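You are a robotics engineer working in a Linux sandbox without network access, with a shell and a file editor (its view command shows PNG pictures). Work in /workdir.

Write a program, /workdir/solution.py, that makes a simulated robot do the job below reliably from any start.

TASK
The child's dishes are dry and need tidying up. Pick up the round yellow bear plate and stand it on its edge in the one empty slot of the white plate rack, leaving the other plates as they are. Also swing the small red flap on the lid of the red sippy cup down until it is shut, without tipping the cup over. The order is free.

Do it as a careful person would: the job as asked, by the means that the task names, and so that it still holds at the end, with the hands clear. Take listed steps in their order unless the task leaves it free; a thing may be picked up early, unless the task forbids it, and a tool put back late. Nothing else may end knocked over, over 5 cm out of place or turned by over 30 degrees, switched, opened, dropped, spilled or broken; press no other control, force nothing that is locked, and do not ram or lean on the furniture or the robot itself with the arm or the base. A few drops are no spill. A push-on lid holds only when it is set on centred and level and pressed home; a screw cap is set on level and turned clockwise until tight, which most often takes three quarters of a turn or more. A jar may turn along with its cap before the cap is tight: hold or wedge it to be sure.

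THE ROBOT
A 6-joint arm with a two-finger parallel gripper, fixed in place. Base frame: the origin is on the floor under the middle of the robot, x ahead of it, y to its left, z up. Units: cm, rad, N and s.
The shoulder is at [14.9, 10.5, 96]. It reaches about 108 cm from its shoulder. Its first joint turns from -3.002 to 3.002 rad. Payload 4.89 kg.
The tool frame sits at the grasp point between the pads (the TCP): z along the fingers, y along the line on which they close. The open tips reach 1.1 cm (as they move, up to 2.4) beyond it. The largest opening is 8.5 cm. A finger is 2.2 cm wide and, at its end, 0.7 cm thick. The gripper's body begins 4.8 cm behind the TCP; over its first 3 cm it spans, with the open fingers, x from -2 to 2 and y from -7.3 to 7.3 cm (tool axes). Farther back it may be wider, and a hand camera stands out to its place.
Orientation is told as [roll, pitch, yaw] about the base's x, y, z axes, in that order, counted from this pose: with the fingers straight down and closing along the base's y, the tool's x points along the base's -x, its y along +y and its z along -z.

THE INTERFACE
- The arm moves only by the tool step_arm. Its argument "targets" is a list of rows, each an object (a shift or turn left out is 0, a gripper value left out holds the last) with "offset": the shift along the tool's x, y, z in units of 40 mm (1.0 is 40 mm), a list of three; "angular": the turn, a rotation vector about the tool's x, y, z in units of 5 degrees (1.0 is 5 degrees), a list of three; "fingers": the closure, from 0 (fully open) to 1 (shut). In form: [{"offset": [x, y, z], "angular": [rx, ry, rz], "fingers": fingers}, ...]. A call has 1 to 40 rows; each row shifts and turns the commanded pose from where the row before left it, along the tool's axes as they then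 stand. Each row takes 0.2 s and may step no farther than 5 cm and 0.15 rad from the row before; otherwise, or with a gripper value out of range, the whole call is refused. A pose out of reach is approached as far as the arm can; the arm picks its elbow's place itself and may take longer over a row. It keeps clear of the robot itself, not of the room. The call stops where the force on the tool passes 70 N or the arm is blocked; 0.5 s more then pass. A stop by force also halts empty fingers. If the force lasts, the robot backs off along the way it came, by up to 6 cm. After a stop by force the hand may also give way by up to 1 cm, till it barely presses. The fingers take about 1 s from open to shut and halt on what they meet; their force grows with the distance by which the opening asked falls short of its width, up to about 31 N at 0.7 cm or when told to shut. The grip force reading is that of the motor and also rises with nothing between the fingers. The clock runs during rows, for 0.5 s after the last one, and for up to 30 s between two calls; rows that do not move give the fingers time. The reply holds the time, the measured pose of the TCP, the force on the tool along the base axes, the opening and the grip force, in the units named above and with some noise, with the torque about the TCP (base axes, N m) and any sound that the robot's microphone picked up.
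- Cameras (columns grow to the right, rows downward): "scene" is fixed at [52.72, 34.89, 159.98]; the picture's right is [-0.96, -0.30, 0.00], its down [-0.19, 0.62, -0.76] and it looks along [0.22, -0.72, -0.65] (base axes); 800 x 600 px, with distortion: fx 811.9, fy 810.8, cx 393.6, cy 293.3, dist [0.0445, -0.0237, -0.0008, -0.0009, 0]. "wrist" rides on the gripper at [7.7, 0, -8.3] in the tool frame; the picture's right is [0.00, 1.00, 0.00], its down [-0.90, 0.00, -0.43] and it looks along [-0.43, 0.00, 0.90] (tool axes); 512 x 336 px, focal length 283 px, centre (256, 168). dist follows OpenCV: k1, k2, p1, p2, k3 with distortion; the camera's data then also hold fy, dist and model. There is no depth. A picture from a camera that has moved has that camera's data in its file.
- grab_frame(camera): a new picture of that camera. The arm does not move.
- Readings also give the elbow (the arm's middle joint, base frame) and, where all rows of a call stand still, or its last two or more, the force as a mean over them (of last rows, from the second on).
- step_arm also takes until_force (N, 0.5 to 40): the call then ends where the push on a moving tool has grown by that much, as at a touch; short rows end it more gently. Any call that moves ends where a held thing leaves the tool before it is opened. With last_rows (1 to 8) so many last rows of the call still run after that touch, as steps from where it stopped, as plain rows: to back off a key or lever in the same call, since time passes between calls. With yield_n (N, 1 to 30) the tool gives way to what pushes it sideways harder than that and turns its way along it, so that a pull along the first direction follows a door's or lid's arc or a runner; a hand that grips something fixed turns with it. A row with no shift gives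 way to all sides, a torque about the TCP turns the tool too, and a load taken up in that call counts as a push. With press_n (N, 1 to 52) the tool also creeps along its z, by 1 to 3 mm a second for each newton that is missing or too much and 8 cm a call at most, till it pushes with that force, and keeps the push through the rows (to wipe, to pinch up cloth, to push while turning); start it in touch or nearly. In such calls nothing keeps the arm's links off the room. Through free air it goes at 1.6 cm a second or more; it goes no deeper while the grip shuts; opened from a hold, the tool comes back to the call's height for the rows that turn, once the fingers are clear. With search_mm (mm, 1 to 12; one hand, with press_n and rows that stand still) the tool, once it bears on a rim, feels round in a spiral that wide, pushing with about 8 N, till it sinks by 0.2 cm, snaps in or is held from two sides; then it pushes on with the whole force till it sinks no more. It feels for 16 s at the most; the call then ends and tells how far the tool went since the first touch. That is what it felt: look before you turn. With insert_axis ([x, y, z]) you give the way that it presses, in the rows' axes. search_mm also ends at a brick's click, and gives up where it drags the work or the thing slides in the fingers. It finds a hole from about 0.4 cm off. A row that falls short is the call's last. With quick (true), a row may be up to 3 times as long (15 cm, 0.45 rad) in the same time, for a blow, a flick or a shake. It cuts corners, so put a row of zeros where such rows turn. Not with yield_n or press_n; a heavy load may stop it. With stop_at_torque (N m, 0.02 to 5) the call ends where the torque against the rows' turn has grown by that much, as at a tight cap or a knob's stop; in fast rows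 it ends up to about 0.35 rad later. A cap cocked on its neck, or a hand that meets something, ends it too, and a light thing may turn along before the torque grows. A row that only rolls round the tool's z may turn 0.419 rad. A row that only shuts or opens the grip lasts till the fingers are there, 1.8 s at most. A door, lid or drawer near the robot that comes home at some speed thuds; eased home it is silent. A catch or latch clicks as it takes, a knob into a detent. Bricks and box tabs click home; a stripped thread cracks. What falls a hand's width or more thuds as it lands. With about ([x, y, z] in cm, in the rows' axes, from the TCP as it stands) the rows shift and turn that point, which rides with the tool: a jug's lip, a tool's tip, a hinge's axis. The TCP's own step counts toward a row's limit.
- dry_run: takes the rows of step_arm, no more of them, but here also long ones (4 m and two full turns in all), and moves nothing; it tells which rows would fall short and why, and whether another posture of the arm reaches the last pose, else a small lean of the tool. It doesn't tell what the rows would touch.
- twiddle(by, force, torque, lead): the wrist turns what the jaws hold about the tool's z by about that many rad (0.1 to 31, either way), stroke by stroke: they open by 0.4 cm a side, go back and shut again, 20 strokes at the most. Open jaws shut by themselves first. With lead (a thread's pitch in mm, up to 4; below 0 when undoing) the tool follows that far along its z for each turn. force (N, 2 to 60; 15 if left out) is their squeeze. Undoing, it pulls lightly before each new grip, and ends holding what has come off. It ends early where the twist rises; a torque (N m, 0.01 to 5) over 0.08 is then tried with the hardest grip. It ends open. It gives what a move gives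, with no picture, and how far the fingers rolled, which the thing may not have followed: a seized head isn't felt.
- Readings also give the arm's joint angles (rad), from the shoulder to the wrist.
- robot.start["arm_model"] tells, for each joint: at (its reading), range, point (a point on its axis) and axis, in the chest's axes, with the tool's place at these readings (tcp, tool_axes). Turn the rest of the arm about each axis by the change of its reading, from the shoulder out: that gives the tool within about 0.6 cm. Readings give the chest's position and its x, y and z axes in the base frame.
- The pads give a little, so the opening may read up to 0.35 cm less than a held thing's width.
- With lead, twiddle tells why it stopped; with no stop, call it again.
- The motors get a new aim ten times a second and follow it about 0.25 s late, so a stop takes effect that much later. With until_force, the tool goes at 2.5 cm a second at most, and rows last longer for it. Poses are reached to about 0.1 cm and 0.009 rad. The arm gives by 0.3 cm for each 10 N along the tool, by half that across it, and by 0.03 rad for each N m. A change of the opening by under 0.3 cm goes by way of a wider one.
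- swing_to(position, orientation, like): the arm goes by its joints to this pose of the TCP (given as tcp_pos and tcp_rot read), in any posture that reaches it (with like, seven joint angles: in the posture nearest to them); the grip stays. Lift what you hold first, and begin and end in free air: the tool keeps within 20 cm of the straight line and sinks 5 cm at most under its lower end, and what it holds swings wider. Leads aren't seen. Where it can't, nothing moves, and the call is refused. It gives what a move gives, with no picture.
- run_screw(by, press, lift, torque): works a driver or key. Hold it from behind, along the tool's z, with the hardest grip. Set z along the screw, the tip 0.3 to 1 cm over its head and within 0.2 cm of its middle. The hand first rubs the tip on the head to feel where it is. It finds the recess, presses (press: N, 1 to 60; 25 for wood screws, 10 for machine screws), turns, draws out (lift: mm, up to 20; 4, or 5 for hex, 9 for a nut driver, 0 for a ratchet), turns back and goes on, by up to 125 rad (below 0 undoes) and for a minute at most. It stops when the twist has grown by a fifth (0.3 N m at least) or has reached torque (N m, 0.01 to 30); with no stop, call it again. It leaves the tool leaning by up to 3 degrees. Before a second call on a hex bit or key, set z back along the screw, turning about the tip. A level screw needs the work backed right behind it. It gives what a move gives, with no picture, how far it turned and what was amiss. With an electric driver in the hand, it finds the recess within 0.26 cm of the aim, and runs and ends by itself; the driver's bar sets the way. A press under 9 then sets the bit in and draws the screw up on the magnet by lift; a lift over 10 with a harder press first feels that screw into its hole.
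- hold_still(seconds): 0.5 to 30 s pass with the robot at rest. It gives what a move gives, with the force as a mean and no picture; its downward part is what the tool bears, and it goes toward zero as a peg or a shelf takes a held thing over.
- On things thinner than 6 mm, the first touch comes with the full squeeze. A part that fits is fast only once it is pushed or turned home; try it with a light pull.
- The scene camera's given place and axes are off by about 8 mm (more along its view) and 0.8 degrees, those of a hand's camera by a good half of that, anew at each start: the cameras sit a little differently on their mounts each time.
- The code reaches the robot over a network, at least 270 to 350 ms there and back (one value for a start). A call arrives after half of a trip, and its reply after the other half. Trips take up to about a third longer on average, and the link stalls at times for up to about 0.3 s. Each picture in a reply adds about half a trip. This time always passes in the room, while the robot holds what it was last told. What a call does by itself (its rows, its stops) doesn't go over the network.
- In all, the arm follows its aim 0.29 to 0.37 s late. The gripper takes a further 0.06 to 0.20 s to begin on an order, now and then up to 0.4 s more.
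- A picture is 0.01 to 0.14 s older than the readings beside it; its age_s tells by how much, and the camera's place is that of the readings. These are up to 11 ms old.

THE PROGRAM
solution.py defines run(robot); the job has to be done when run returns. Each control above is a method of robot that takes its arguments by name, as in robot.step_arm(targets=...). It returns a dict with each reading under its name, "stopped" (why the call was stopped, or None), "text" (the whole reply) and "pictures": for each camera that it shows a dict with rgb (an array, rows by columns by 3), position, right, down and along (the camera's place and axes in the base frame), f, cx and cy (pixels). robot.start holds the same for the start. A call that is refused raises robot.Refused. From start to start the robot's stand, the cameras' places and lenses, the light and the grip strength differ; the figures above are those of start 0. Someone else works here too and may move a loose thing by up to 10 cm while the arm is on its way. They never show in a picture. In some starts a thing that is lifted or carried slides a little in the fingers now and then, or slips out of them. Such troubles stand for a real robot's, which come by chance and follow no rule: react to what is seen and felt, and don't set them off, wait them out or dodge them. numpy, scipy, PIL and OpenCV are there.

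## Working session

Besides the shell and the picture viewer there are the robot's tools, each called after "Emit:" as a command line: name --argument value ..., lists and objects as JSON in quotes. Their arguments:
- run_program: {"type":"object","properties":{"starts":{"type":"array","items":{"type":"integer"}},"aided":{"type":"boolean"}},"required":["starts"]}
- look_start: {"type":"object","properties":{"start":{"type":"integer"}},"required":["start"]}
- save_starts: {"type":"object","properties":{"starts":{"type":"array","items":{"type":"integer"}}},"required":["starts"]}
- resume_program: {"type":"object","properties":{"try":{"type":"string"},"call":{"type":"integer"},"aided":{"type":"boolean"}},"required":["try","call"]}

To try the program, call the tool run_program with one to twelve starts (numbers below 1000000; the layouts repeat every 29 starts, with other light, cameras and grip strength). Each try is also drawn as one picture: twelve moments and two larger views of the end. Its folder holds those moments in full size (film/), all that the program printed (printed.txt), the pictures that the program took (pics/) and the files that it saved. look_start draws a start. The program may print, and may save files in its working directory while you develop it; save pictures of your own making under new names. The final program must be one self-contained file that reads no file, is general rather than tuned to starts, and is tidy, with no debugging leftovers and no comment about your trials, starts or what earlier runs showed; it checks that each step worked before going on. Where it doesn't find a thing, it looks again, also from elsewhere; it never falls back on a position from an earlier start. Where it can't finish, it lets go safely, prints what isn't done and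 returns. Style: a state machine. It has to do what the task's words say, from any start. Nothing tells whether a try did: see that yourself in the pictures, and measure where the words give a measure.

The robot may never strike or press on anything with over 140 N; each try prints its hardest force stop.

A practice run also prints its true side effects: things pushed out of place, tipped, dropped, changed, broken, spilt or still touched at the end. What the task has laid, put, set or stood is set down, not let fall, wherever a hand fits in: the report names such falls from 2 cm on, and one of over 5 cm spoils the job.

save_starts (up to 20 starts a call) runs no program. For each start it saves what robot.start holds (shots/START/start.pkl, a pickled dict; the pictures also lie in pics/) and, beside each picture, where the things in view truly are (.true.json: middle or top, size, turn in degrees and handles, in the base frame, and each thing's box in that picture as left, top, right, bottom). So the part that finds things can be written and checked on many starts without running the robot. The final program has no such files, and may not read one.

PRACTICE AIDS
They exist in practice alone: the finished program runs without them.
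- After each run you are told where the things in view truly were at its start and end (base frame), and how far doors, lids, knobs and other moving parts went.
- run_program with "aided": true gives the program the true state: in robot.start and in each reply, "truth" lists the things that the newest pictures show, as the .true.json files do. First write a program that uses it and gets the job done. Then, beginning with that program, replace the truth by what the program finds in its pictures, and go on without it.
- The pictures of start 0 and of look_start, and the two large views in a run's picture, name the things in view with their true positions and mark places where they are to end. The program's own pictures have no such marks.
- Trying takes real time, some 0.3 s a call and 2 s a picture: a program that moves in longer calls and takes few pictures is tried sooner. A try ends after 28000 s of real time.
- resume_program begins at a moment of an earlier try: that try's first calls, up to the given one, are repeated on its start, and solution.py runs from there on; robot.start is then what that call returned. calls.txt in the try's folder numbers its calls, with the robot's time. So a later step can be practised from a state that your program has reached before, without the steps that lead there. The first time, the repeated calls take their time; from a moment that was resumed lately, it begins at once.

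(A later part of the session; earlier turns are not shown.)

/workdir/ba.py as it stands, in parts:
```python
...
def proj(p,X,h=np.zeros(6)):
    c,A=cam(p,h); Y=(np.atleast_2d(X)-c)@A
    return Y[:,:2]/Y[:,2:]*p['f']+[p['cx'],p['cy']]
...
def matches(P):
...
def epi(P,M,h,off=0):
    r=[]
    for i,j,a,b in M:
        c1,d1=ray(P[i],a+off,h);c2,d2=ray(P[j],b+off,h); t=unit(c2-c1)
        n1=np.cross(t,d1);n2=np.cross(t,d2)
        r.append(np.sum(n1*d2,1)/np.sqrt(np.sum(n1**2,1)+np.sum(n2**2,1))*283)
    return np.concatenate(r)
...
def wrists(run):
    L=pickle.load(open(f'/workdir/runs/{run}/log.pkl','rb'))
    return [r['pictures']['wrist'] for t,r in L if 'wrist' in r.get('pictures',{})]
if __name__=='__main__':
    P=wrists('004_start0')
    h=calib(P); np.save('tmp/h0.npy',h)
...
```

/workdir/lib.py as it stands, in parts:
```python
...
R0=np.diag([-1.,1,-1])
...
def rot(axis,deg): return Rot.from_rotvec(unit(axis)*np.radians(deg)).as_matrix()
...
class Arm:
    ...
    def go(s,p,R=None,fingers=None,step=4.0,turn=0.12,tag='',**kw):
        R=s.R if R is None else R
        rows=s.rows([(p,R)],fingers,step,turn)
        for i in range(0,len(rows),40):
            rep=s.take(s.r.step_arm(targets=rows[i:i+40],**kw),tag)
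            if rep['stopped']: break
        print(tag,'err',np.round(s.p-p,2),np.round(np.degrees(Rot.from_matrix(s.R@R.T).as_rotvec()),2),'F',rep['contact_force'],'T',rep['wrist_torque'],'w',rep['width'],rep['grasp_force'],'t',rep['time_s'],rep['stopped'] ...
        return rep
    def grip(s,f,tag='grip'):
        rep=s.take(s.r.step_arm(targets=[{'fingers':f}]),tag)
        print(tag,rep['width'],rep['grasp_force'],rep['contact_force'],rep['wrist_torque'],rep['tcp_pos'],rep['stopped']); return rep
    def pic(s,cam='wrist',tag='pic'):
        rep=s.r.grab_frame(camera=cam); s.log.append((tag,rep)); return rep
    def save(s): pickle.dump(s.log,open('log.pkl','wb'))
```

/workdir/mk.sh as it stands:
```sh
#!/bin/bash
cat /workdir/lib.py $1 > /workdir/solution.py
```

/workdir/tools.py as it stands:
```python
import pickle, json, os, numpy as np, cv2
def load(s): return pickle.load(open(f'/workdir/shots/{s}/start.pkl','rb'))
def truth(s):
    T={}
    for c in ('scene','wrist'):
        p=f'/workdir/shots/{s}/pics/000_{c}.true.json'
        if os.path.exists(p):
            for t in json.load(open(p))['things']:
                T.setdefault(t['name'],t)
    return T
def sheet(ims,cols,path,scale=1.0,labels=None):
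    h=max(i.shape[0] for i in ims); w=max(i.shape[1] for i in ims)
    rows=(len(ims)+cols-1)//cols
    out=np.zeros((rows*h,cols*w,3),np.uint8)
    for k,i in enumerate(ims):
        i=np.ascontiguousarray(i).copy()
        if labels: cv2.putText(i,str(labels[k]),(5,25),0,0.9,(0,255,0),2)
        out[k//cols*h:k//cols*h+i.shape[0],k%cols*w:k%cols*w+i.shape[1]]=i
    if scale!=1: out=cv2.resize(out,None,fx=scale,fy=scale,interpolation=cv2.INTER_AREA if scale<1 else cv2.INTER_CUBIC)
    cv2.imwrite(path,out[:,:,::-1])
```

View /workdir/tmp/a.png

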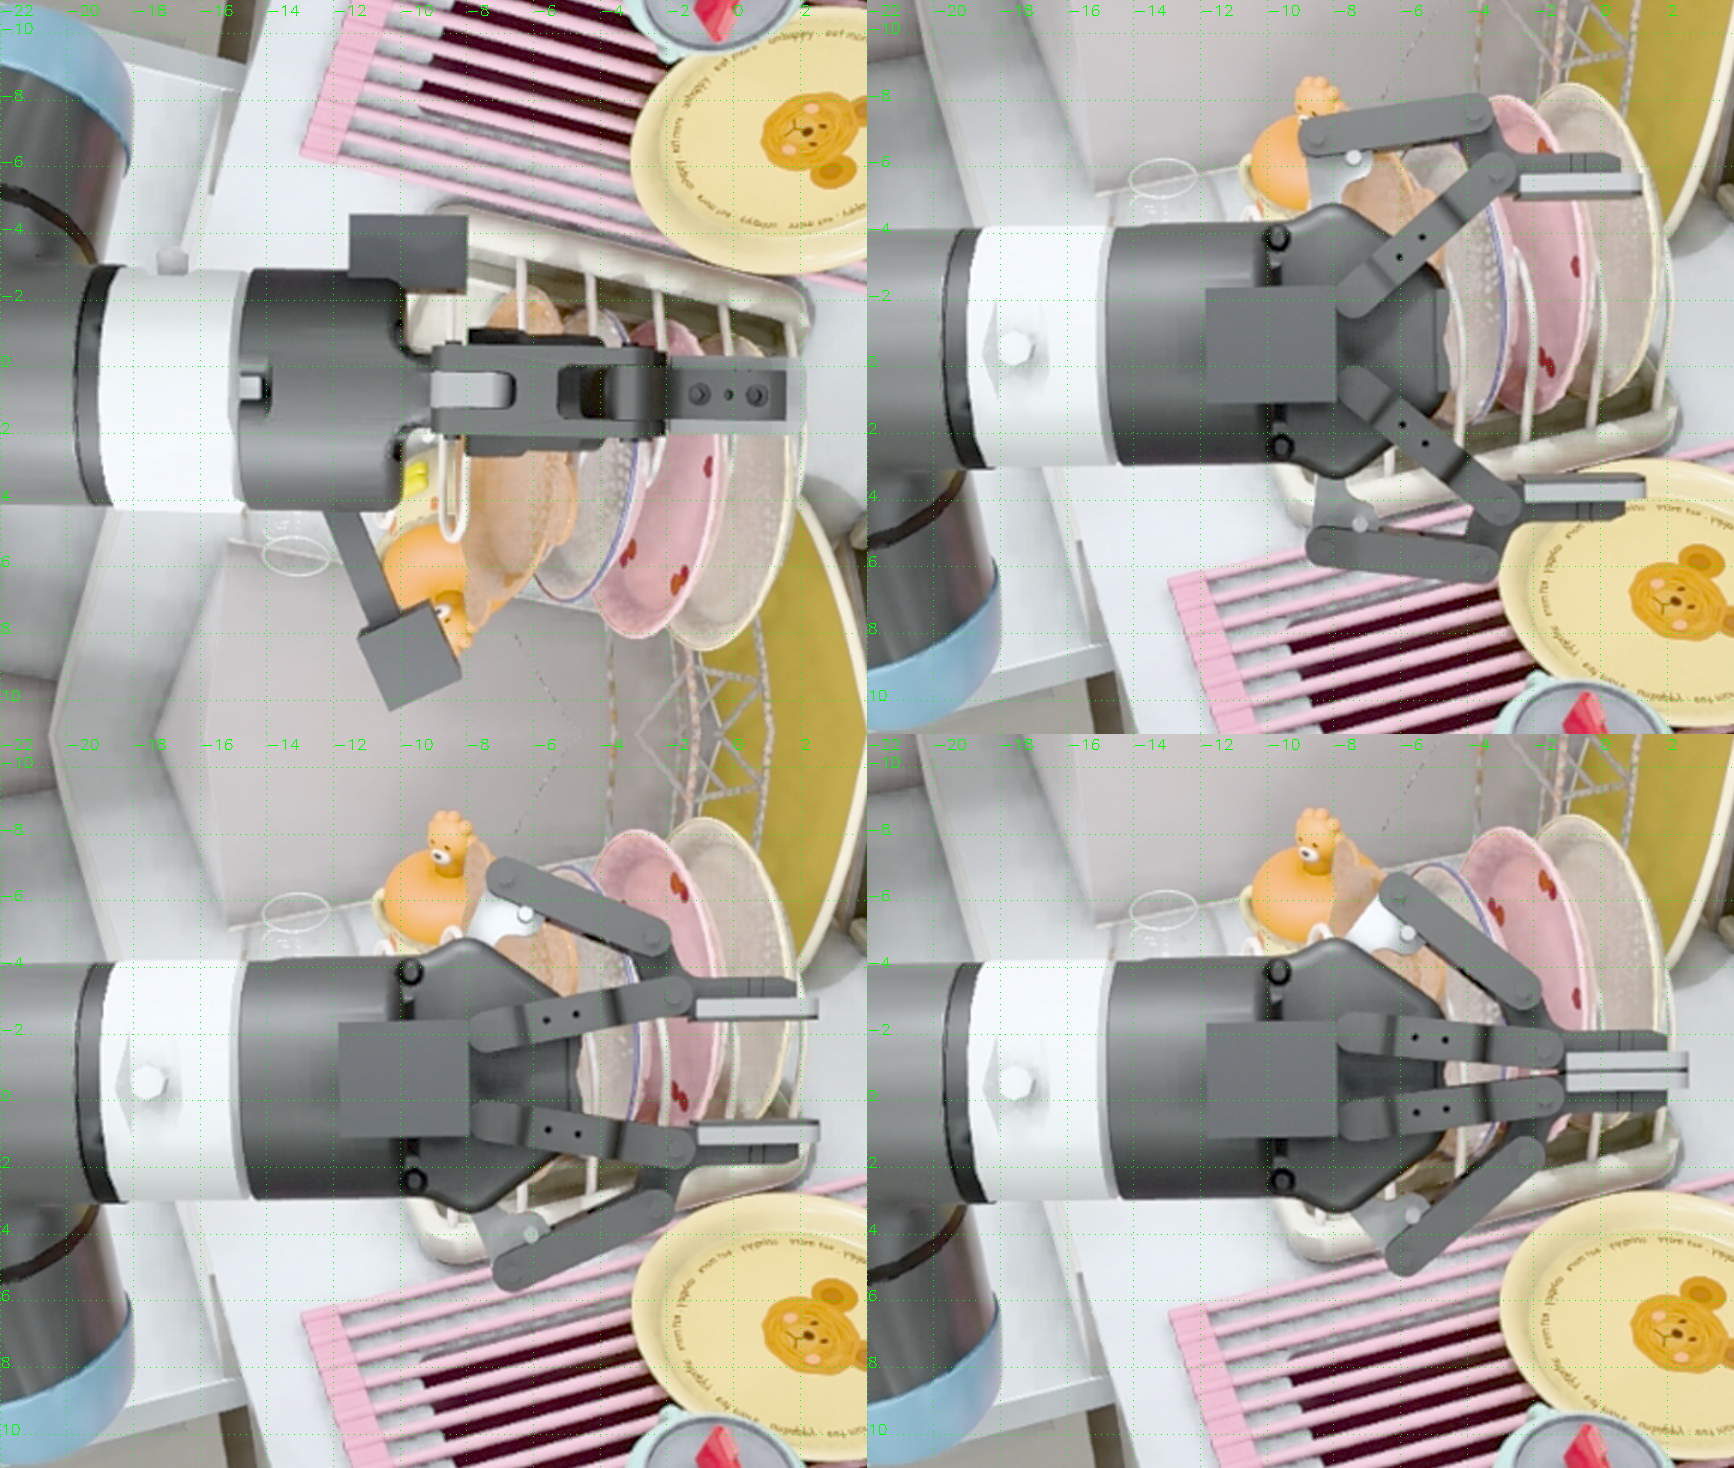

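View /workdir/tmp/b.png

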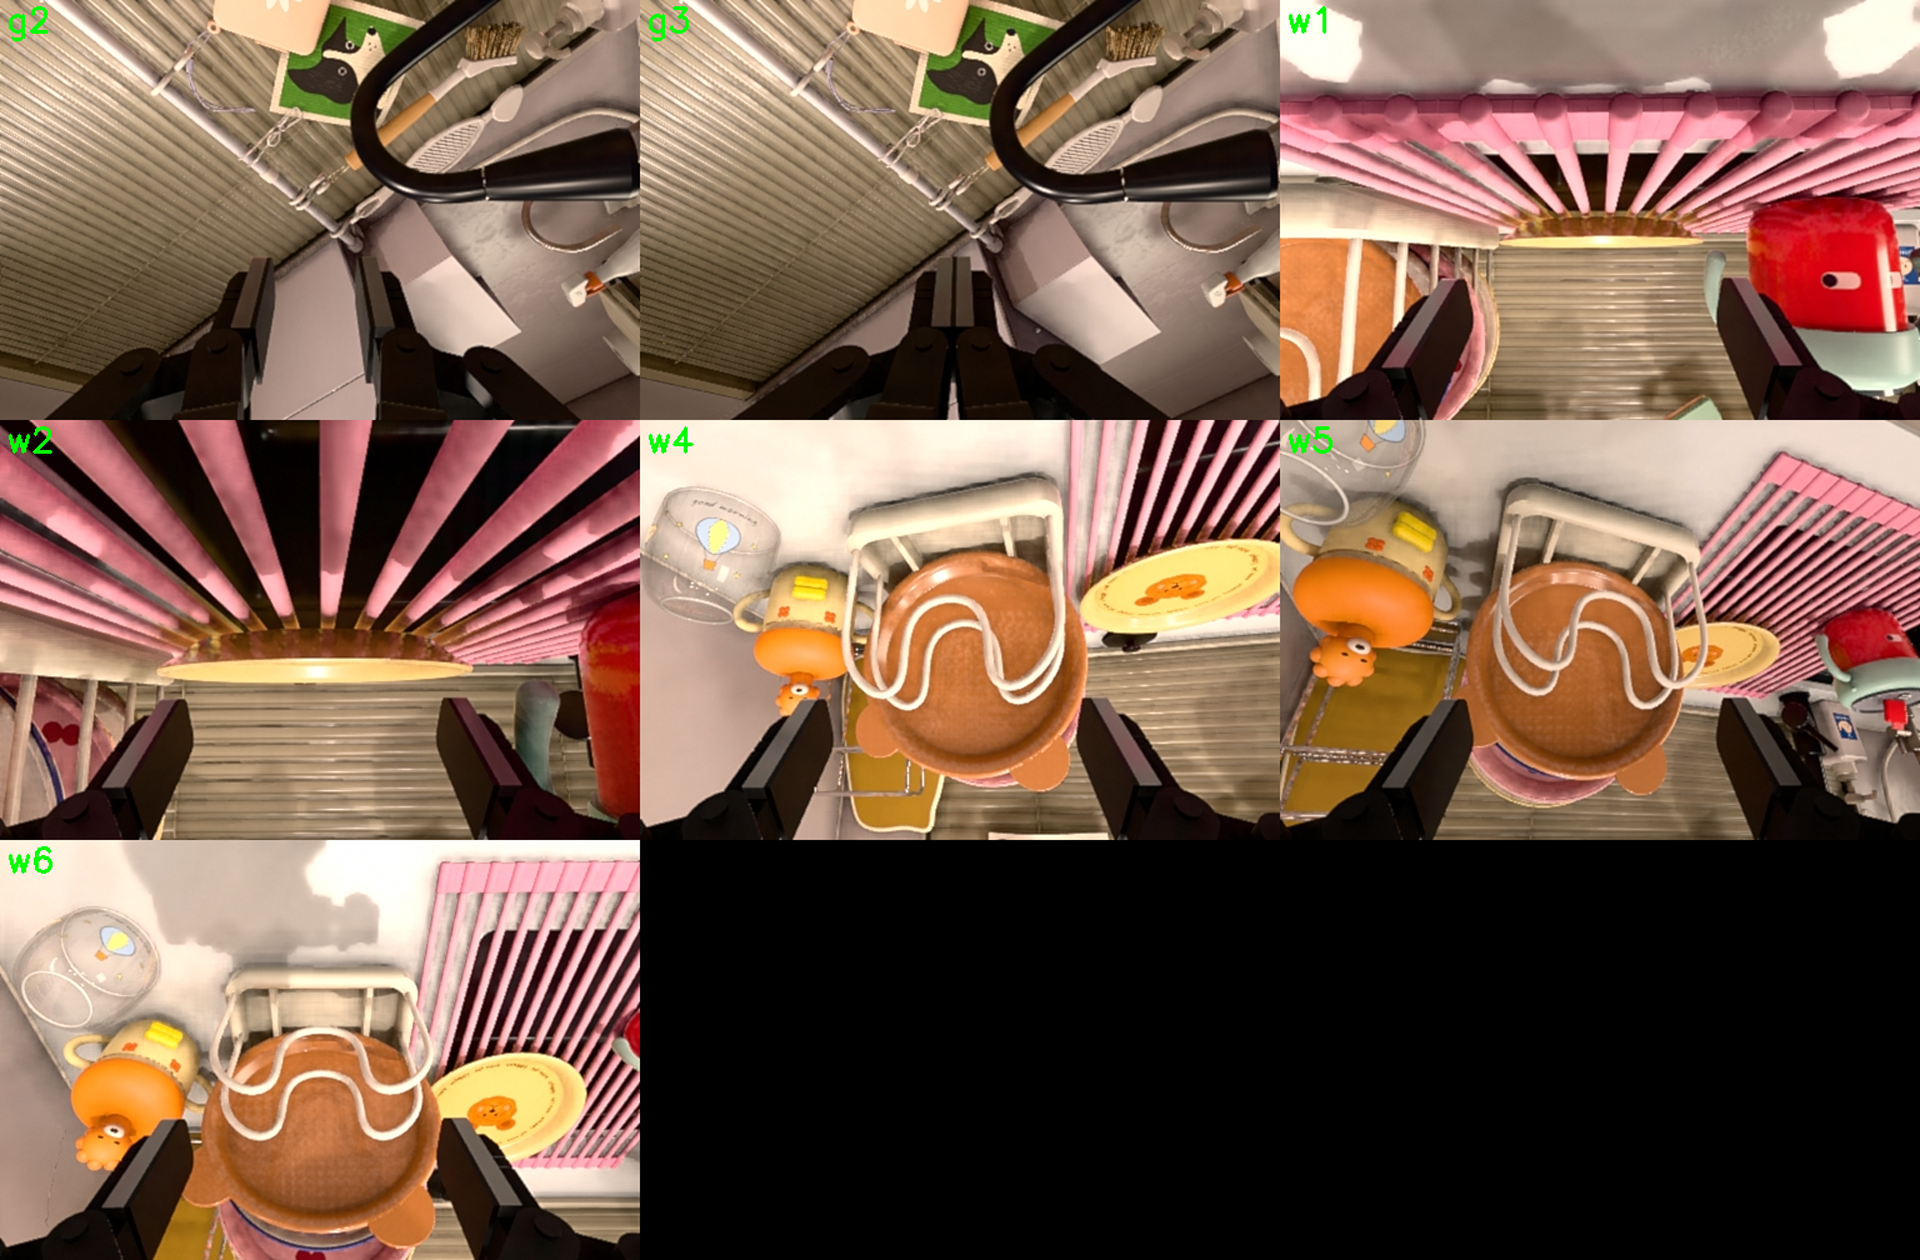

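```bash
cd /workdir; cat > cal0.py <<'E'
from ba import *
P=wrists('004_start0')+wrists('005_start0')[3:]
# guided matching by dense tracking after plane warp on the plate's floor + SIFT gated
M=matches(P)
M2=[]
for i,j,a,b in M:
    if len(a)==0: continue
    r=epi(P,[(i,j,a,b)],np.zeros(6))
    ok=(abs(r)<6)
    for P_,uv in ((P[i],a),(P[j],b)):
        c=P_['rgb'][np.clip(uv[:,1].astype(int),0,335),np.clip(uv[:,0].astype(int),0,511)].astype(int)
        ok&=~((uv[:,1]>215)&(c.max(1)<90))
    if ok.sum()>=5: M2.append((i,j,a[ok],b[ok]))
print(len(M2),sum(len(m[2]) for m in M2))
for off in (0,0.5):
  h=np.zeros(6)
  for sc in (3,1.5,0.7,0.4,0.25):
    s=least_squares(lambda h:np.r_[epi(P,M2,h,off)],h,loss='cauchy',f_scale=sc); h=s.x
  r=epi(P,M2,h,off); print(off,(abs(r)<0.5).sum(),np.median(abs(r)),h[:3].round(3),np.degrees(h[3:]).round(3))
  if off==0: np.save('tmp/h0.npy',h)
E
python3 cal0.py; python3 - <<'E'
import sys; sys.path.insert(0,'/workdir')
from ba import *
P=wrists('005_start0'); h=np.load('/workdir/tmp/h0.npy')
def plane(pic,o,eu,ev,ur,vr,res,h,grid=1,gam=0.7):
    u,v=np.meshgrid(np.arange(*ur,res),np.arange(*vr,res))
    X=np.array(o)+u.reshape(-1,1)*eu+v.reshape(-1,1)*ev
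    uv=proj(pic,X,h).reshape(*u.shape,2).astype(np.float32)
    im=(255*(pic['rgb']/255.)**gam).astype(np.uint8)
    o=cv2.remap(im,uv[...,0],uv[...,1],cv2.INTER_CUBIC)
    for k in range(int(np.ceil(ur[0])),int(ur[1]),grid):
        x=int((k-ur[0])/res);o[::8,x]=(0,0,255);cv2.putText(o,str(k),(x,12),0,0.4,(0,0,255),1)
    for k in range(int(np.ceil(vr[0])),int(vr[1]),grid):
        x=int((k-vr[0])/res);o[x,::8]=(0,0,255);cv2.putText(o,str(k),(0,x),0,0.4,(0,0,255),1)
    return o
import inspect
open('/workdir/ba.py','a').write('''
def plane(pic,o,eu,ev,ur,vr,res,h,grid=1,gam=0.7):
    u,v=np.meshgrid(np.arange(*ur,res),np.arange(*vr,res))
    X=np.array(o)+u.reshape(-1,1)*eu+v.reshape(-1,1)*ev
    uv=proj(pic,X,h).reshape(*u.shape,2).astype(np.float32)
    im=(255*(pic['rgb']/255.)**gam).astype(np.uint8)
    o=cv2.remap(im,uv[...,0],uv[...,1],cv2.INTER_CUBIC)
    for k in range(int(np.ceil(ur[0])),int(ur[1]),grid):
        x=int((k-ur[0])/res);o[::8,x]=(0,0,255);cv2.putText(o,str(k),(x,12),0,0.4,(0,0,255),1)
    for k in range(int(np.ceil(vr[0])),int(vr[1]),grid):
        x=int((k-vr[0])/res);o[x,::8]=(0,0,255);cv2.putText(o,str(k),(0,x),0,0.4,(0,0,255),1)
    return o
''')
ey=np.array([0,1,0]);ez=np.array([0,0,1]);ex=np.array([1,0,0])
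a=plane(P[4],(89,-16,88.8),ey,-ez,(-11,11),(-4,2),0.0175,h)
b=plane(P[5],(89,-16,88.8),ey,-ez,(-11,11),(-4,2),0.0175,h)
Q=wrists('004_start0')
c=plane(Q[2],(89,-16,91),ey,ex,(-11,11),(-11,11),0.035,h)
d=plane(Q[2],(89,-16,89.1),ey,ex,(-11,11),(-11,11),0.035,h)
sheet([np.vstack([a,b,np.hstack([c,d])[:,:a.shape[1]]])],1,'/workdir/tmp/a.png')
E
```

```text
70 968
0 409 0.7279933731727416 [ 0.122 -0.097 -0.256] [ 0.021 -0.016  0.389]
0.5 412 0.715770839267117 [ 0.125 -0.111 -0.258] [ 0.097 -0.108  0.399]
```

View /workdir/tmp/a.png

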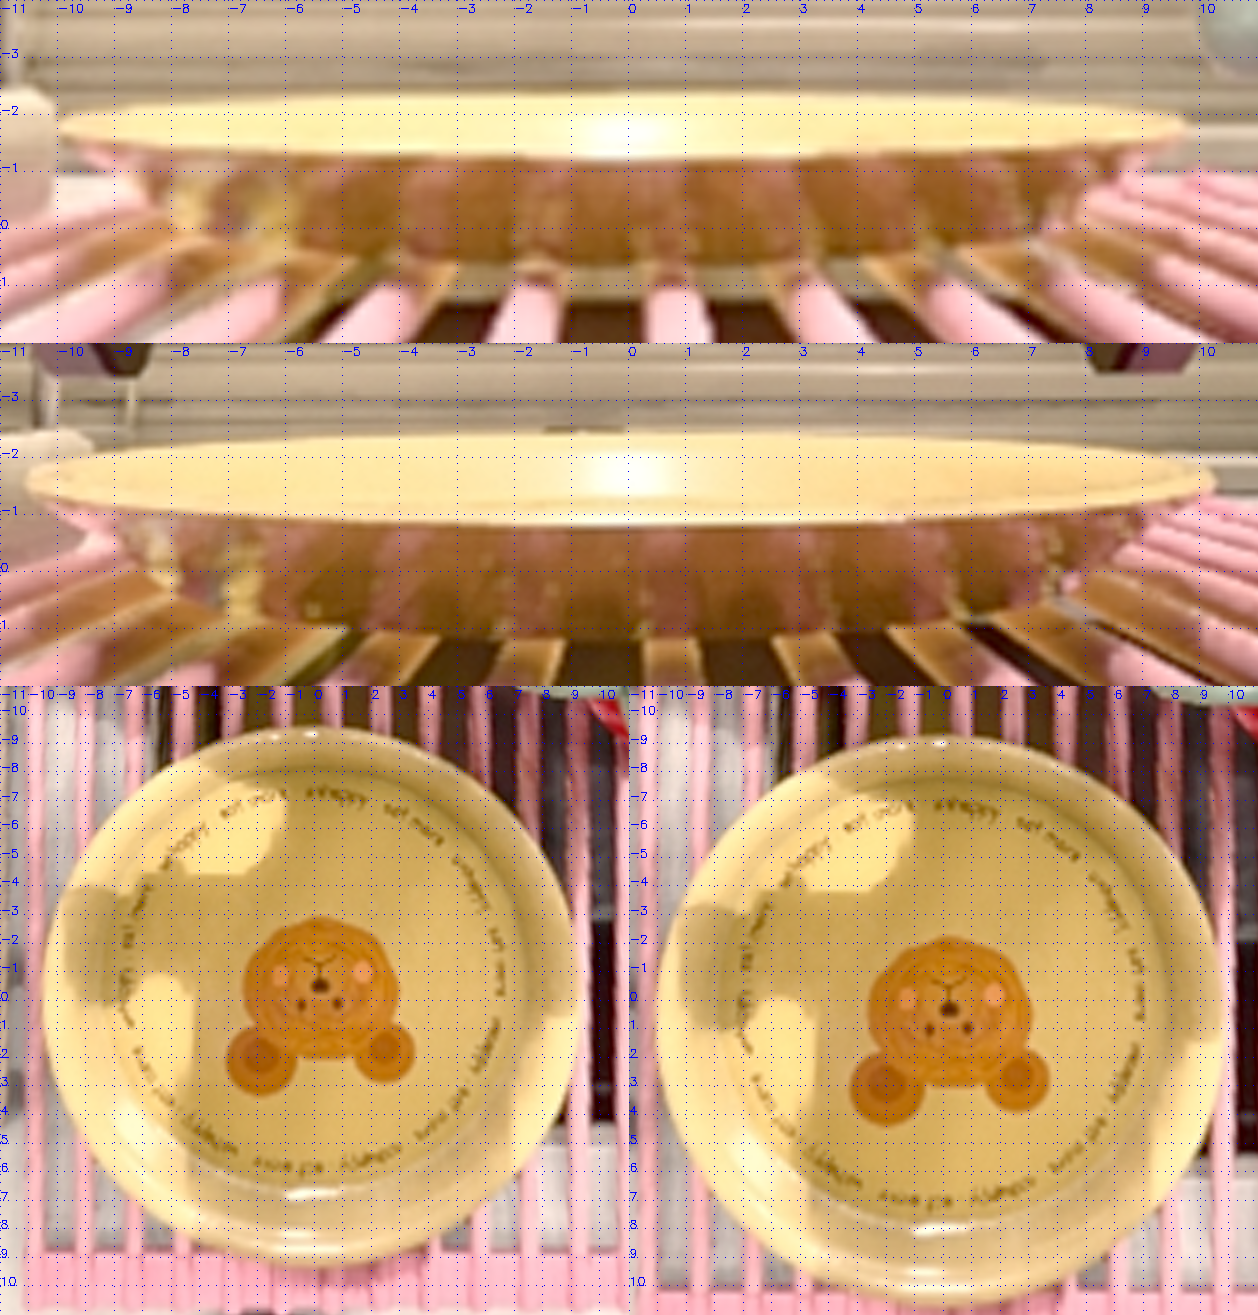

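```bash
cd /workdir; cat >> lib.py <<'E'
def rim_pose(az,el,flip):
    a=np.radians(az);e=np.radians(el)
    z=np.array([np.cos(a)*np.cos(e),np.sin(a)*np.cos(e),-np.sin(e)])
    x=np.array([np.sin(a),-np.cos(a),0])*flip
    return np.c_[x,np.cross(z,x),z]
def tell(a,tag,names=('yellow bear plate',),cams=('wrist','scene')):
    seen={}
    for c in cams:
        rep=a.pic(c,tag)
        for t in rep.get('truth',{}).get('things',[]) if isinstance(rep.get('truth'),dict) else rep.get('truth',[]):
            seen[t['name']]=t
    for n in names:
        t=seen.get(n); print('   ',tag,n,t and {k:v for k,v in t.items() if k in('centre','top','yaw','tilt','foot_top_z','now','pivot','axis')})
    return seen
E
cat > e3.py <<'E'
def run(robot):
    a=Arm(robot)
    try:
        a.go([60,-16,122],R0@rot([0,1,0],-0))
        T=tell(a,'look',('yellow bear plate','front plate rack slot'))
        c=np.array(T['yellow bear plate']['centre']); slot=np.array(T['front plate rack slot']['top'])
        el=42; R=rim_pose(0,el,1); w=3.2
        def tcp(tip,w): return np.array(tip)-R[:,2]*2.35-R[:,1]*w/2   # tip: inner edge of the lower pad's end
        tip=np.array([c[0]-11.5,c[1],90.5])
        a.go(tcp(tip,w)+[-6,0,16],R,fingers=0.63,tag='pre')
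        a.go(tcp(tip,w)+[-2,0,6],R,tag='pre2'); tell(a,'pre2')
        a.go(tcp(tip,w),R,tag='pre3')
        a.go(tcp(tip,w)+[0,0,-1.8],R,step=0.2,until_force=3,tag='touch')
        z=a.p[2]; print('touch tip z',(a.p+R[:,2]*2.35+R[:,1]*w/2)[2])
        tip[2]=89.55
        a.go(tcp(tip,w),R,tag='up'); tell(a,'low')
        tip[0]=c[0]-8.0
        a.go(tcp(tip,w),R,step=0.5,tag='slide'); tell(a,'slid')
        tip[0]=c[0]-7.3
        a.go(tcp(tip,w),R,step=0.5,tag='slide2'); tell(a,'slid2')
        p0=a.p
        for ww in (2.4,1.6,0.9):
            a.go(tcp(tip,ww),R,fingers=1-ww/8.5,tag='close')
        a.go(tcp(tip,0.4),R,fingers=1,tag='close'); a.grip(1); tell(a,'closed')
        a.go(a.p+[0,0,3],R,step=0.7,tag='lift'); tell(a,'lifted')
        a.go([74,-14,124],R,step=2,tag='high'); tell(a,'high'); print(robot.hold_still(seconds=1)['text'])
        a.go(a.p,R@rot([0,0,1],90),tag='roll'); tell(a,'roll90')
        R2=rim_pose(0,el,-1)
        a.go(a.p,R2,tag='roll'); tell(a,'roll180')
        R3=rim_pose(0,48,-1)
        a.go([slot[0]-1,slot[1],126],R3,step=2,tag='over'); tell(a,'over'); print(robot.hold_still(seconds=1)['text'])
    finally: a.save()
E
./mk.sh e3.py
```

```text
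(no output)
```

Emit:
run_program --starts '[0]' --aided true

```text
start 0: the program ran to its end; ended at 58 s after 42 calls; force stops 0; side effects: yellow plate is still touched; picture: runs/006_start0/film.png
truly, at the start (base frame, cm): yellow bear plate middle [89.0, -16.0, 89.9], turned -90.0 degrees; front plate rack slot top [74.7, -35.9, 89.7], turned -90.0 degrees; sippy cup flap middle [76.6, -2.6, 100.1], turned to 110.0 degrees (shut 0.0, open 120.0); brown eared plate middle [79.3, -36.1, 99.0], turned -90.0 degrees; sippy cup lid middle [76.8, -2.6, 95.1], turned -86.0 degrees; blue rimmed plate middle [83.5, -35.9, 98.2], turned -90.0 degrees; red sippy cup middle [76.8, -2.6, 93.2], turned -86.0 degrees; drying rack rod middle [82.3, -20.9, 88.4], turned to -0.0 degrees (shut -60.0, open 75.0); drying rack rod middle [82.3, -22.7, 88.4], turned to 0.0 degrees (shut -60.0, open 75.0); drying rack rod middle [82.3, -19.0, 88.4], turned to 0.0 degrees (shut -60.0, open 75.0); drying rack rod middle [82.3, -24.6, 88.4], turned to 0.0 degrees (shut -60.0, open 75.0); drying rack rod middle [82.3, -17.1, 88.4], turned to -0.0 degrees (shut -60.0, open 75.0)
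truly, at the end (base frame, cm): yellow bear plate middle [75.1, -35.7, 116.2], turned 90.0 degrees; front plate rack slot top [74.7, -35.9, 89.7], turned -90.0 degrees; sippy cup flap middle [76.6, -2.6, 100.1], turned to 110.0 degrees (shut 0.0, open 120.0); brown eared plate middle [79.3, -36.1, 99.0], turned -90.0 degrees; blue rimmed plate middle [83.5, -35.9, 98.2], turned -90.0 degrees; pink scalloped plate middle [87.9, -35.9, 99.0], turned -91.0 degrees; right clip jaw middle [105.3, -32.1, 131.2], turned to -0.0 degrees (shut 0.0, open 28.0); cream plate middle [92.2, -35.9, 98.9], turned -90.0 degrees; sponge string middle [106.0, -42.1, 129.3], turned -73.0 degrees; teal cat dishcloth middle [106.5, -32.1, 122.7], its own corners [[107.0, -24.4, 114.4], [108.1, -40.0, 114.9], [107.6, -39.8, 130.8], [107.4, -23.9, 130.4]], 7% lying open; toast shaped sponge middle [106.0, -42.2, 120.7]; straw cup lid middle [80.5, -52.9, 94.7], turned -123.0 degrees; sponge string middle [106.0, -21.7, 129.4], turned -86.0 degrees; oval tulip sponge middle [105.9, -21.8, 121.4]; white s hook middle [106.0, -21.6, 135.5], turned -92.0 degrees; white plate rack middle [83.5, -35.9, 95.6], turned -90.0 degrees
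truly, parts that move: sippy cup flap turns from 0 (shut) to 120 (open) degrees: 110 at the start, 110 to 110 on the way, 110 at the end; drying rack rod turns from -60 (shut) to 75 (open) degrees: -0 at the start, -0 to -0 on the way, -0 at the end; drying rack rod turns from -60 (shut) to 75 (open) degrees: 0 at the start, 0 to 0 on the way, 0 at the end; drying rack rod turns from -60 (shut) to 75 (open) degrees: 0 at the start, 0 to 0 on the way, -0 at the end; drying rack rod turns from -60 (shut) to 75 (open) degrees: 0 at the start, 0 to 0 on the way, -0 at the end; drying rack rod turns from -60 (shut) to 75 (open) degrees: -0 at the start, -0 to -0 on the way, 0 at the end; drying rack rod turns from -60 (shut) to 75 (open) degrees: 0 at the start, 0 to 0 on the way, 0 at the end; drying rack rod turns from -60 (shut) to 75 (open) degrees: -0 at the start, -0 to -0 on the way, -0 at the end
-0.02  0.11] [0.17 0.1  0.3 ] F [0.1, 0.4, 0.4] T [0.0, -0.02, 0.0] w 1.56 0.1 t 25.5 None []
close err [-0.    0.02 -0.13] [ 0.4  -0.36  0.3 ] F [0.1, 0.1, 0.6] T [-0.02, 0.01, -0.02] w 0.92 0.1 t 27.4 None []
close err [0.   0.12 0.06] [-0.11 -0.13 -0.27] F [3.0, 0.0, 1.1] T [0.12, -0.07, -0.06] w 0.39 27.8 t 29.3 None []
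grip 0.39 27.8 [2.5, 0.3, 1.2] [0.11, -0.03, -0.06] [80.08, -15.88, 91.33] None
    closed yellow bear plate {'centre': [89.8, -16.1, 89.9], 'yaw': -90.0, 'tilt': 0, 'foot_top_z': [88.8, 91.0]}
lift err [ 0.01 -0.01 -0.08] [-0.23  0.62 -0.22] F [0.2, -1.1, -3.7] T [0.01, 0.36, -0.02] w 0.39 28.0 t 33.6 None []
    lifted yellow bear plate {'centre': [89.8, -16.0, 92.5], 'yaw': -90.0, 'tilt': 2, 'foot_top_z': [91.1, 94.0]}
high err [-0.26  0.05 -0.02] [-0.11 -0.3   0.3 ] F [-0.5, 0.5, -3.4] T [-0.05, 0.33, 0.02] w 0.39 28.2 t 38.9 None []
    high yellow bear plate {'centre': [83.5, -14.0, 122.4], 'yaw': -90.0, 'tilt': 1, 'foot_top_z': [121.1, 123.7]}
time_s: 41.8
tcp_pos: [73.74, -13.94, 123.98]
tcp_rot: [-0.843, 0.002, 1.576]
contact_force: [0.6, 0.2, -3.8]
mean force: [-0.29, -0.05, -3.42]
wrist_torque: [0.01, 0.33, 0.02]
width: 0.39
grasp_force: 27.2
joint angles: [-0.538, 0.089, 0.0, 1.614, 2.468, 1.176, -1.955]
elbow: [9.63, -1.37, 138.5]
chest position: [0.01, 0.0, 95.99]
chest axes: [[1.0, 0.0, -0.0001], [0.0, 1.0, 0.0], [0.0001, 0.0, 1.0]]
roll err [ 0.08 -0.11  0.  ] [ 0.19 -0.07  0.1 ] F [-1.0, 0.4, -2.6] T [0.16, 0.23, -0.02] w 0.39 27.8 t 45.9 None []
    roll90 yellow bear plate {'centre': [79.9, -19.4, 118.3], 'yaw': 180.0, 'tilt': 64, 'foot_top_z': [106.0, 130.6]}
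roll err [ 0.01 -0.11  0.07] [-0.29 -0.01 -0.13] F [1.0, -0.7, -3.3] T [-0.05, 0.11, 0.01] w 0.39 27.6 t 50.8 None []
    roll180 yellow bear plate {'centre': [76.2, -14.1, 114.5], 'yaw': 90.0, 'tilt': 96, 'foot_top_z': [105.1, 123.9]}
over err [-0.05  0.01 -0.08] [ 0.23 -0.23 -0.13] F [-0.3, 0.5, -3.6] T [-0.03, 0.02, -0.01] w 0.39 27.7 t 55.0 None []
    over yellow bear plate {'centre': [75.1, -35.7, 116.2], 'yaw': 90.0, 'tilt': 90, 'foot_top_z': [106.9, 125.6]}
time_s: 57.9
tcp_pos: [73.7, -35.88, 125.93]
tcp_rot: [0.733, 0.002, -1.572]
contact_force: [0.2, -0.1, -3.6]
mean force: [0.26, -0.11, -3.72]
wrist_torque: [0.0, 0.07, -0.03]
width: 0.39
grasp_force: 27.9
joint angles: [-0.824, 0.326, 0.0, 1.182, 2.058, 1.056, 0.897]
elbow: [15.83, -9.71, 136.3]
chest position: [0.01, 0.0, 95.99]
chest axes: [[1.0, 0.0, -0.0001], [0.0, 1.0, 0.0], [0.0001, 0.0, 1.0]]
```

```bash
cd /workdir; head -24 runs/006_start0/printed.txt | cut -c1-200; tail -8 runs/006_start0/calls.txt; python3 - <<'E'
from ba import *
L=pickle.load(open('/workdir/runs/006_start0/log.pkl','rb'))
tags=['pre2','low','slid2','closed','lifted','high','roll90','roll180','over']
P=[(t,r['pictures']['wrist']) for t,r in L if t in tags and 'wrist' in r['pictures']]
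sheet([p['rgb'] for t,p in P],3,'tmp/b.png',1.0,[t for t,p in P])
print([t for t in L[-2][1]['truth']['things'] if 'rack' in t['name']] if isinstance(L[-2][1]['truth'],dict) else [t for t in L[-2][1]['truth']+L[-3][1]['truth'] if 'plate' in t['name']])
E
```

```text
 err [ 0.16 -0.07 -0.16] [-0.06  0.06  0.  ] F [-0.2, -0.3, -0.5] T [0.0, 0.01, 0.0] w 8.54 0.1 t 1.5 None []
    look yellow bear plate {'centre': [89.0, -16.0, 89.9], 'yaw': -90.0, 'tilt': 0, 'foot_top_z': [88.8, 91.0]}
    look front plate rack slot {'top': [74.7, -35.9, 89.7], 'yaw': -90.0}
pre err [-0.11  0.09  0.15] [ 0.11 -0.01 -0.1 ] F [0.0, 0.2, 0.8] T [0.04, 0.01, 0.0] w 3.08 0.0 t 6.6 None []
pre2 err [-0.01  0.02  0.04] [ 0.11 -0.01 -0.1 ] F [-0.4, 0.2, -0.4] T [0.02, 0.01, -0.02] w 3.08 0.0 t 8.2 None []
    pre2 yellow bear plate {'centre': [89.0, -16.0, 89.9], 'yaw': -90.0, 'tilt': 0, 'foot_top_z': [88.8, 91.0]}
pre3 err [-0.02 -0.04  0.04] [ 0.11 -0.01 -0.1 ] F [-0.1, -0.1, -0.2] T [-0.02, -0.03, 0.0] w 3.08 0.0 t 10.7 None []
touch err [-0.03  0.02  0.54] [-0.17 -0.07  0.3 ] F [0.2, 0.1, 0.2] T [0.0, -0.02, 0.0] w 3.08 0.0 t 13.5 stopped in row 10: the force on the tool changed by as much as was asked; the commanded pose n
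touch tip z 89.23851135429285
up err [ 0.08 -0.03 -0.01] [-0.17 -0.07  0.3 ] F [-0.5, -0.2, 0.4] T [-0.01, 0.03, 0.01] w 3.08 0.0 t 14.7 None []
    low yellow bear plate {'centre': [89.0, -16.0, 89.9], 'yaw': -90.0, 'tilt': 0, 'foot_top_z': [88.8, 91.0]}
slide err [-0.    0.03 -0.01] [ 0.23  0.1  -0.22] F [-1.9, -1.1, -1.0] T [-0.03, 0.06, 0.01] w 3.16 1.1 t 18.2 None []
    slid yellow bear plate {'centre': [89.0, -16.0, 89.9], 'yaw': -90.0, 'tilt': 0, 'foot_top_z': [88.8, 91.0]}
slide2 err [-0.04 -0.09  0.02] [-0.17  0.04 -0.22] F [-1.0, 0.8, -1.7] T [-0.02, 0.05, 0.05] w 3.16 0.5 t 20.6 None []
    slid2 yellow bear plate {'centre': [89.6, -16.1, 89.9], 'yaw': -90.0, 'tilt': 0, 'foot_top_z': [88.8, 91.1]}
close err [ 0.05 -0.05 -0.07] [-0.29  0.04 -0.22] F [0.0, 0.0, -0.5] T [-0.01, 0.01, 0.0] w 2.37 0.1 t 23.6 None []
close err [-0.02 -0.02  0.11] [0.17 0.1  0.3 ] F [0.1, 0.4, 0.4] T [0.0, -0.02, 0.0] w 1.56 0.1 t 25.5 None []
close err [-0.    0.02 -0.13] [ 0.4  -0.36  0.3 ] F [0.1, 0.1, 0.6] T [-0.02, 0.01, -0.02] w 0.92 0.1 t 27.4 None []
close err [0.   0.12 0.06] [-0.11 -0.13 -0.27] F [3.0, 0.0, 1.1] T [0.12, -0.07, -0.06] w 0.39 27.8 t 29.3 None []
grip 0.39 27.8 [2.5, 0.3, 1.2] [0.11, -0.03, -0.06] [80.08, -15.88, 91.33] None
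    closed yellow bear plate {'centre': [89.8, -16.1, 89.9], 'yaw': -90.0, 'tilt': 0, 'foot_top_z': [88.8, 91.0]}
lift err [ 0.01 -0.01 -0.08] [-0.23  0.62 -0.22] F [0.2, -1.1, -3.7] T [0.01, 0.36, -0.02] w 0.39 28.0 t 33.6 None []
    lifted yellow bear plate {'centre': [89.8, -16.0, 92.5], 'yaw': -90.0, 'tilt': 2, 'foot_top_z': [91.1, 94.0]}
high err [-0.26  0.05 -0.02] [-0.11 -0.3   0.3 ] F [-0.5, 0.5, -3.4] T [-0.05, 0.33, 0.02] w 0.39 28.2 t 38.9 None []
35 46.8 s grab_frame
36 50.8 s step_arm
37 51.1 s grab_frame
38 51.6 s grab_frame
39 55.0 s step_arm
40 55.4 s grab_frame
41 55.9 s grab_frame
42 57.9 s hold_still
[{'name': 'yellow bear plate', 'centre': [75.1, -35.7, 116.2], 'size': [19.1, 18.6, 2.2], 'yaw': 90.0, 'tilt': 90, 'foot_top_z': [106.9, 125.6]}, {'name': 'front plate rack slot', 'top': [74.7, -35.9, 89.7], 'size': [20.0, 3.6], 'yaw': -90.0}, {'name': 'brown eared plate', 'centre': [79.3, -36.1, 99.0], 'size': [19.1, 19.3, 2.2], 'yaw': -90.0, 'tilt': 82, 'foot_top_z': [89.3, 108.7]}, {'name': 'blue rimmed plate', 'centre': [83.5, -35.9, 98.2], 'size': [17.8, 17.8, 2.2], 'yaw': -90.0, 'tilt': 83, 'foot_top_z': [89.3, 107.2]}, {'name': 'pink scalloped plate', 'centre': [87.9, -35.9, 99.0], 'size': [19.1, 19.1, 2.2], 'yaw': -91.0, 'tilt': 83, 'foot_top_z': [88.1, 109.8]}, {'name': 'cream plate', 'centre': [92.2, -35.9, 98.9], 'size': [19.1, 19.1, 2.2], 'yaw': -90.0, 'tilt': 83, 'foot_top_z': [89.3, 108.5]}, {'name': 'white plate rack', 'centre': [83.5, -35.9, 95.6], 'size': [17.0, 25.0, 15.2], 'yaw': -90.0, 'tilt': 0, 'foot_top_z': [88.0, 103.2]}, {'name': 'yellow bear plate', 'centre': [75.1, -35.7, 116.2], 'size': [19.1, 18.6, 2.2], 'yaw': 90.0, 'tilt': 90, 'foot_top_z': [106.8, 125.6]}, {'name': 'front plate rack slot', 'top': [74.7, -35.9, 89.7], 'size':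 [20.0, 3.6], 'yaw': -90.0}, {'name': 'brown eared plate', 'centre': [79.3, -36.1, 99.0], 'size': [19.1, 19.3, 2.2], 'yaw': -90.0, 'tilt': 82, 'foot_top_z': [89.3, 108.7]}, {'name': 'blue rimmed plate', 'centre': [83.5, -35.9, 98.2], 'size': [17.8, 17.8, 2.2], 'yaw': -90.0, 'tilt': 83, 'foot_top_z': [89.3, 107.2]}, {'name': 'pink scalloped plate', 'centre': [87.9, -35.9, 99.0], 'size': [19.1, 19.1, 2.2], 'yaw': -91.0, 'tilt': 83, 'foot_top_z': [88.1, 109.8]}, {'name': 'cream plate', 'centre': [92.2, -35.9, 98.9], 'size': [19.1, 19.1, 2.2], 'yaw': -90.0, 'tilt': 83, 'foot_top_z': [89.3, 108.5]}]
```

View /workdir/tmp/b.png

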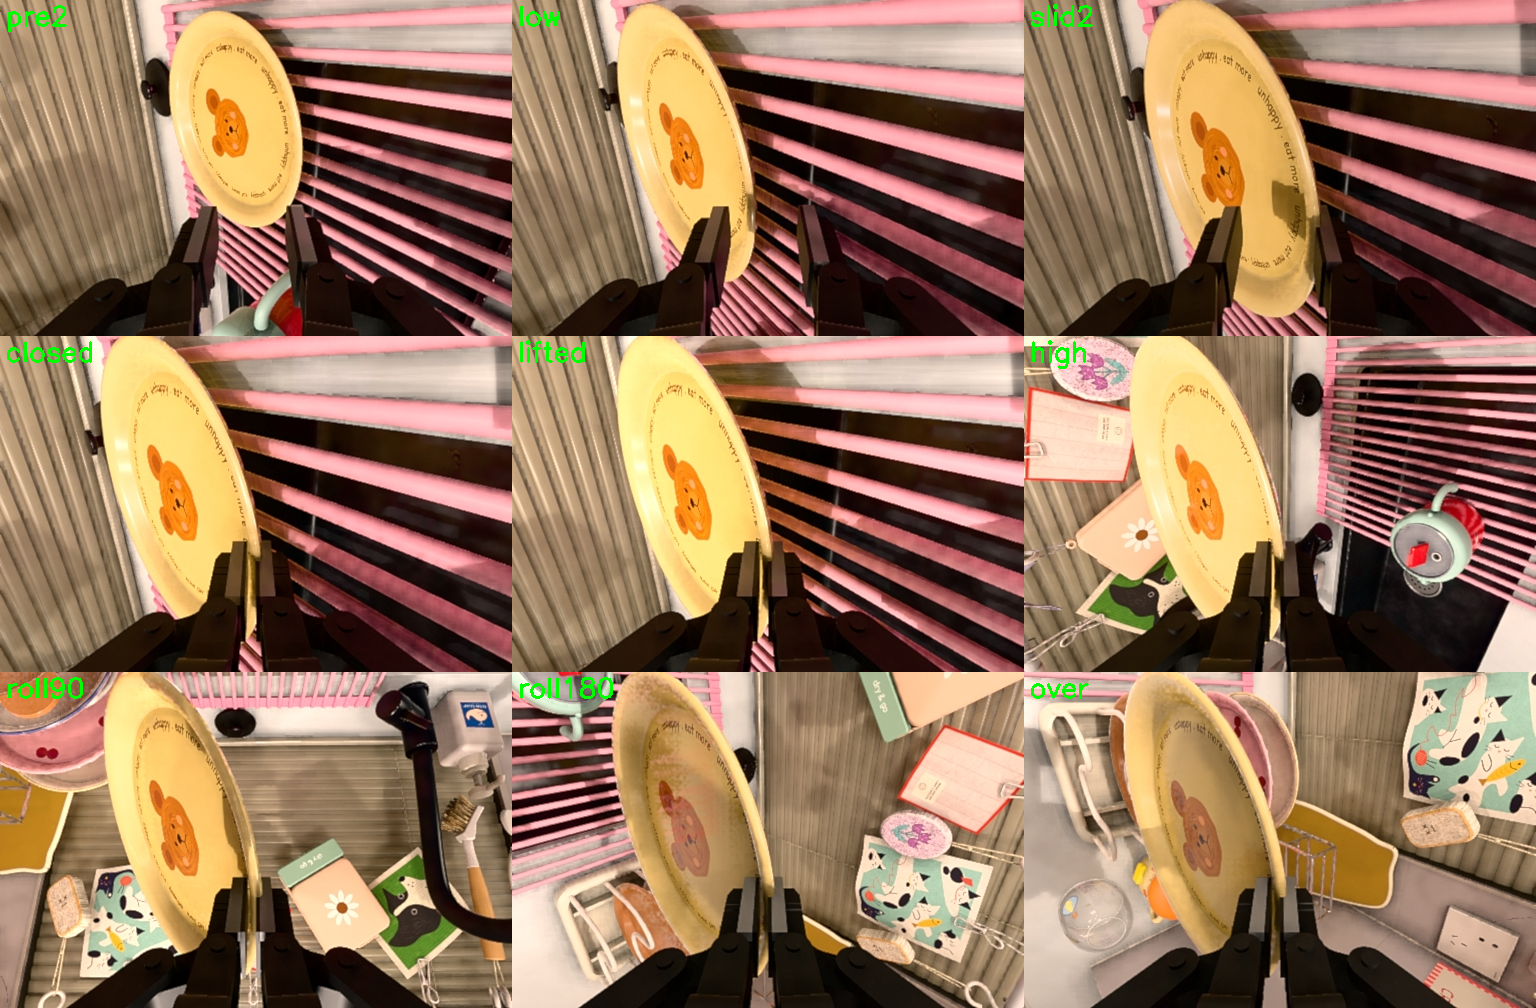

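```bash
cd /workdir; cat > e4.py <<'E'
def run(robot):
    a=Arm(robot)
    try:
        R=rim_pose(0,48,-1); slot=np.array([74.7,-35.9,89.7])
        p=np.array([73.3,-36.05,126])
        a.go(p,R,tag='over')
        for z in (122,119,116,113,110):
            p[2]=z; a.go(p,R,step=0.5,until_force=4,tag='down%d'%z)
            if z in(122,116,110): tell(a,'z%d'%z,cams=('wrist',))
        p[2]=107; a.go(p,R,step=0.2,until_force=3,tag='seat'); tell(a,'seat'); print(robot.hold_still(seconds=1)['text'][:200])
        foot=a.p+[0.3,0,-19]; p0=a.p.copy()
        for d in (2,4,6,8):
            Q=rot([0,1,0],d)
            rep=a.go(foot+Q@(p0-foot),Q@R,step=0.2,tag='lean%d'%d); r=robot.hold_still(seconds=0.5); print(r['mean force'])
            tell(a,'lean',cams=('wrist',))
            if d==6: break
        a.grip(0.8); tell(a,'open')
        a.go(a.p-a.R[:,2]*7,step=1,tag='back'); tell(a,'back',('yellow bear plate','brown eared plate'))
        a.go([62,-30,124],tag='away')
        a.go([64,-2.6,116],R0,fingers=1,tag='cup'); tell(a,'cup',('sippy cup flap','red sippy cup'))
        # flap: push with the shut fingers' narrow side
        R=R0
        def tcp(tip): return np.array(tip)-R[:,2]*2.4
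        a.go(tcp([79.3,-2.6,106]),tag='above'); tell(a,'above',('sippy cup flap','red sippy cup'))
        a.go(tcp([79.3,-2.6,100.6]),step=0.5,until_force=3,tag='behind')
        for x,z in ((78.2,100.6),(77.5,100.6),(76.8,100.6),(76.1,100.6),(75.4,100.5),(74.7,100.4)):
            a.go(tcp([x,-2.6,z]),step=0.2,tag='push'); r=robot.hold_still(seconds=0.5); print(r['mean force']); tell(a,'push',('sippy cup flap','red sippy cup'),('wrist',))
        for z in (100.1,99.8,99.5,99.2):
            rep=a.go(tcp([74.4,-2.6,z]),step=0.1,until_force=6,tag='press'); r=robot.hold_still(seconds=0.5); print(r['mean force'],rep['text'][-300:]); tell(a,'press',('sippy cup flap','red sippy cup'),('wrist',))
            if rep['stopped']: break
        a.go(a.p+[0,0,8],tag='up'); tell(a,'up',('sippy cup flap','red sippy cup'))
    finally: a.save()
E
./mk.sh e4.py
```

```text
(no output)
```

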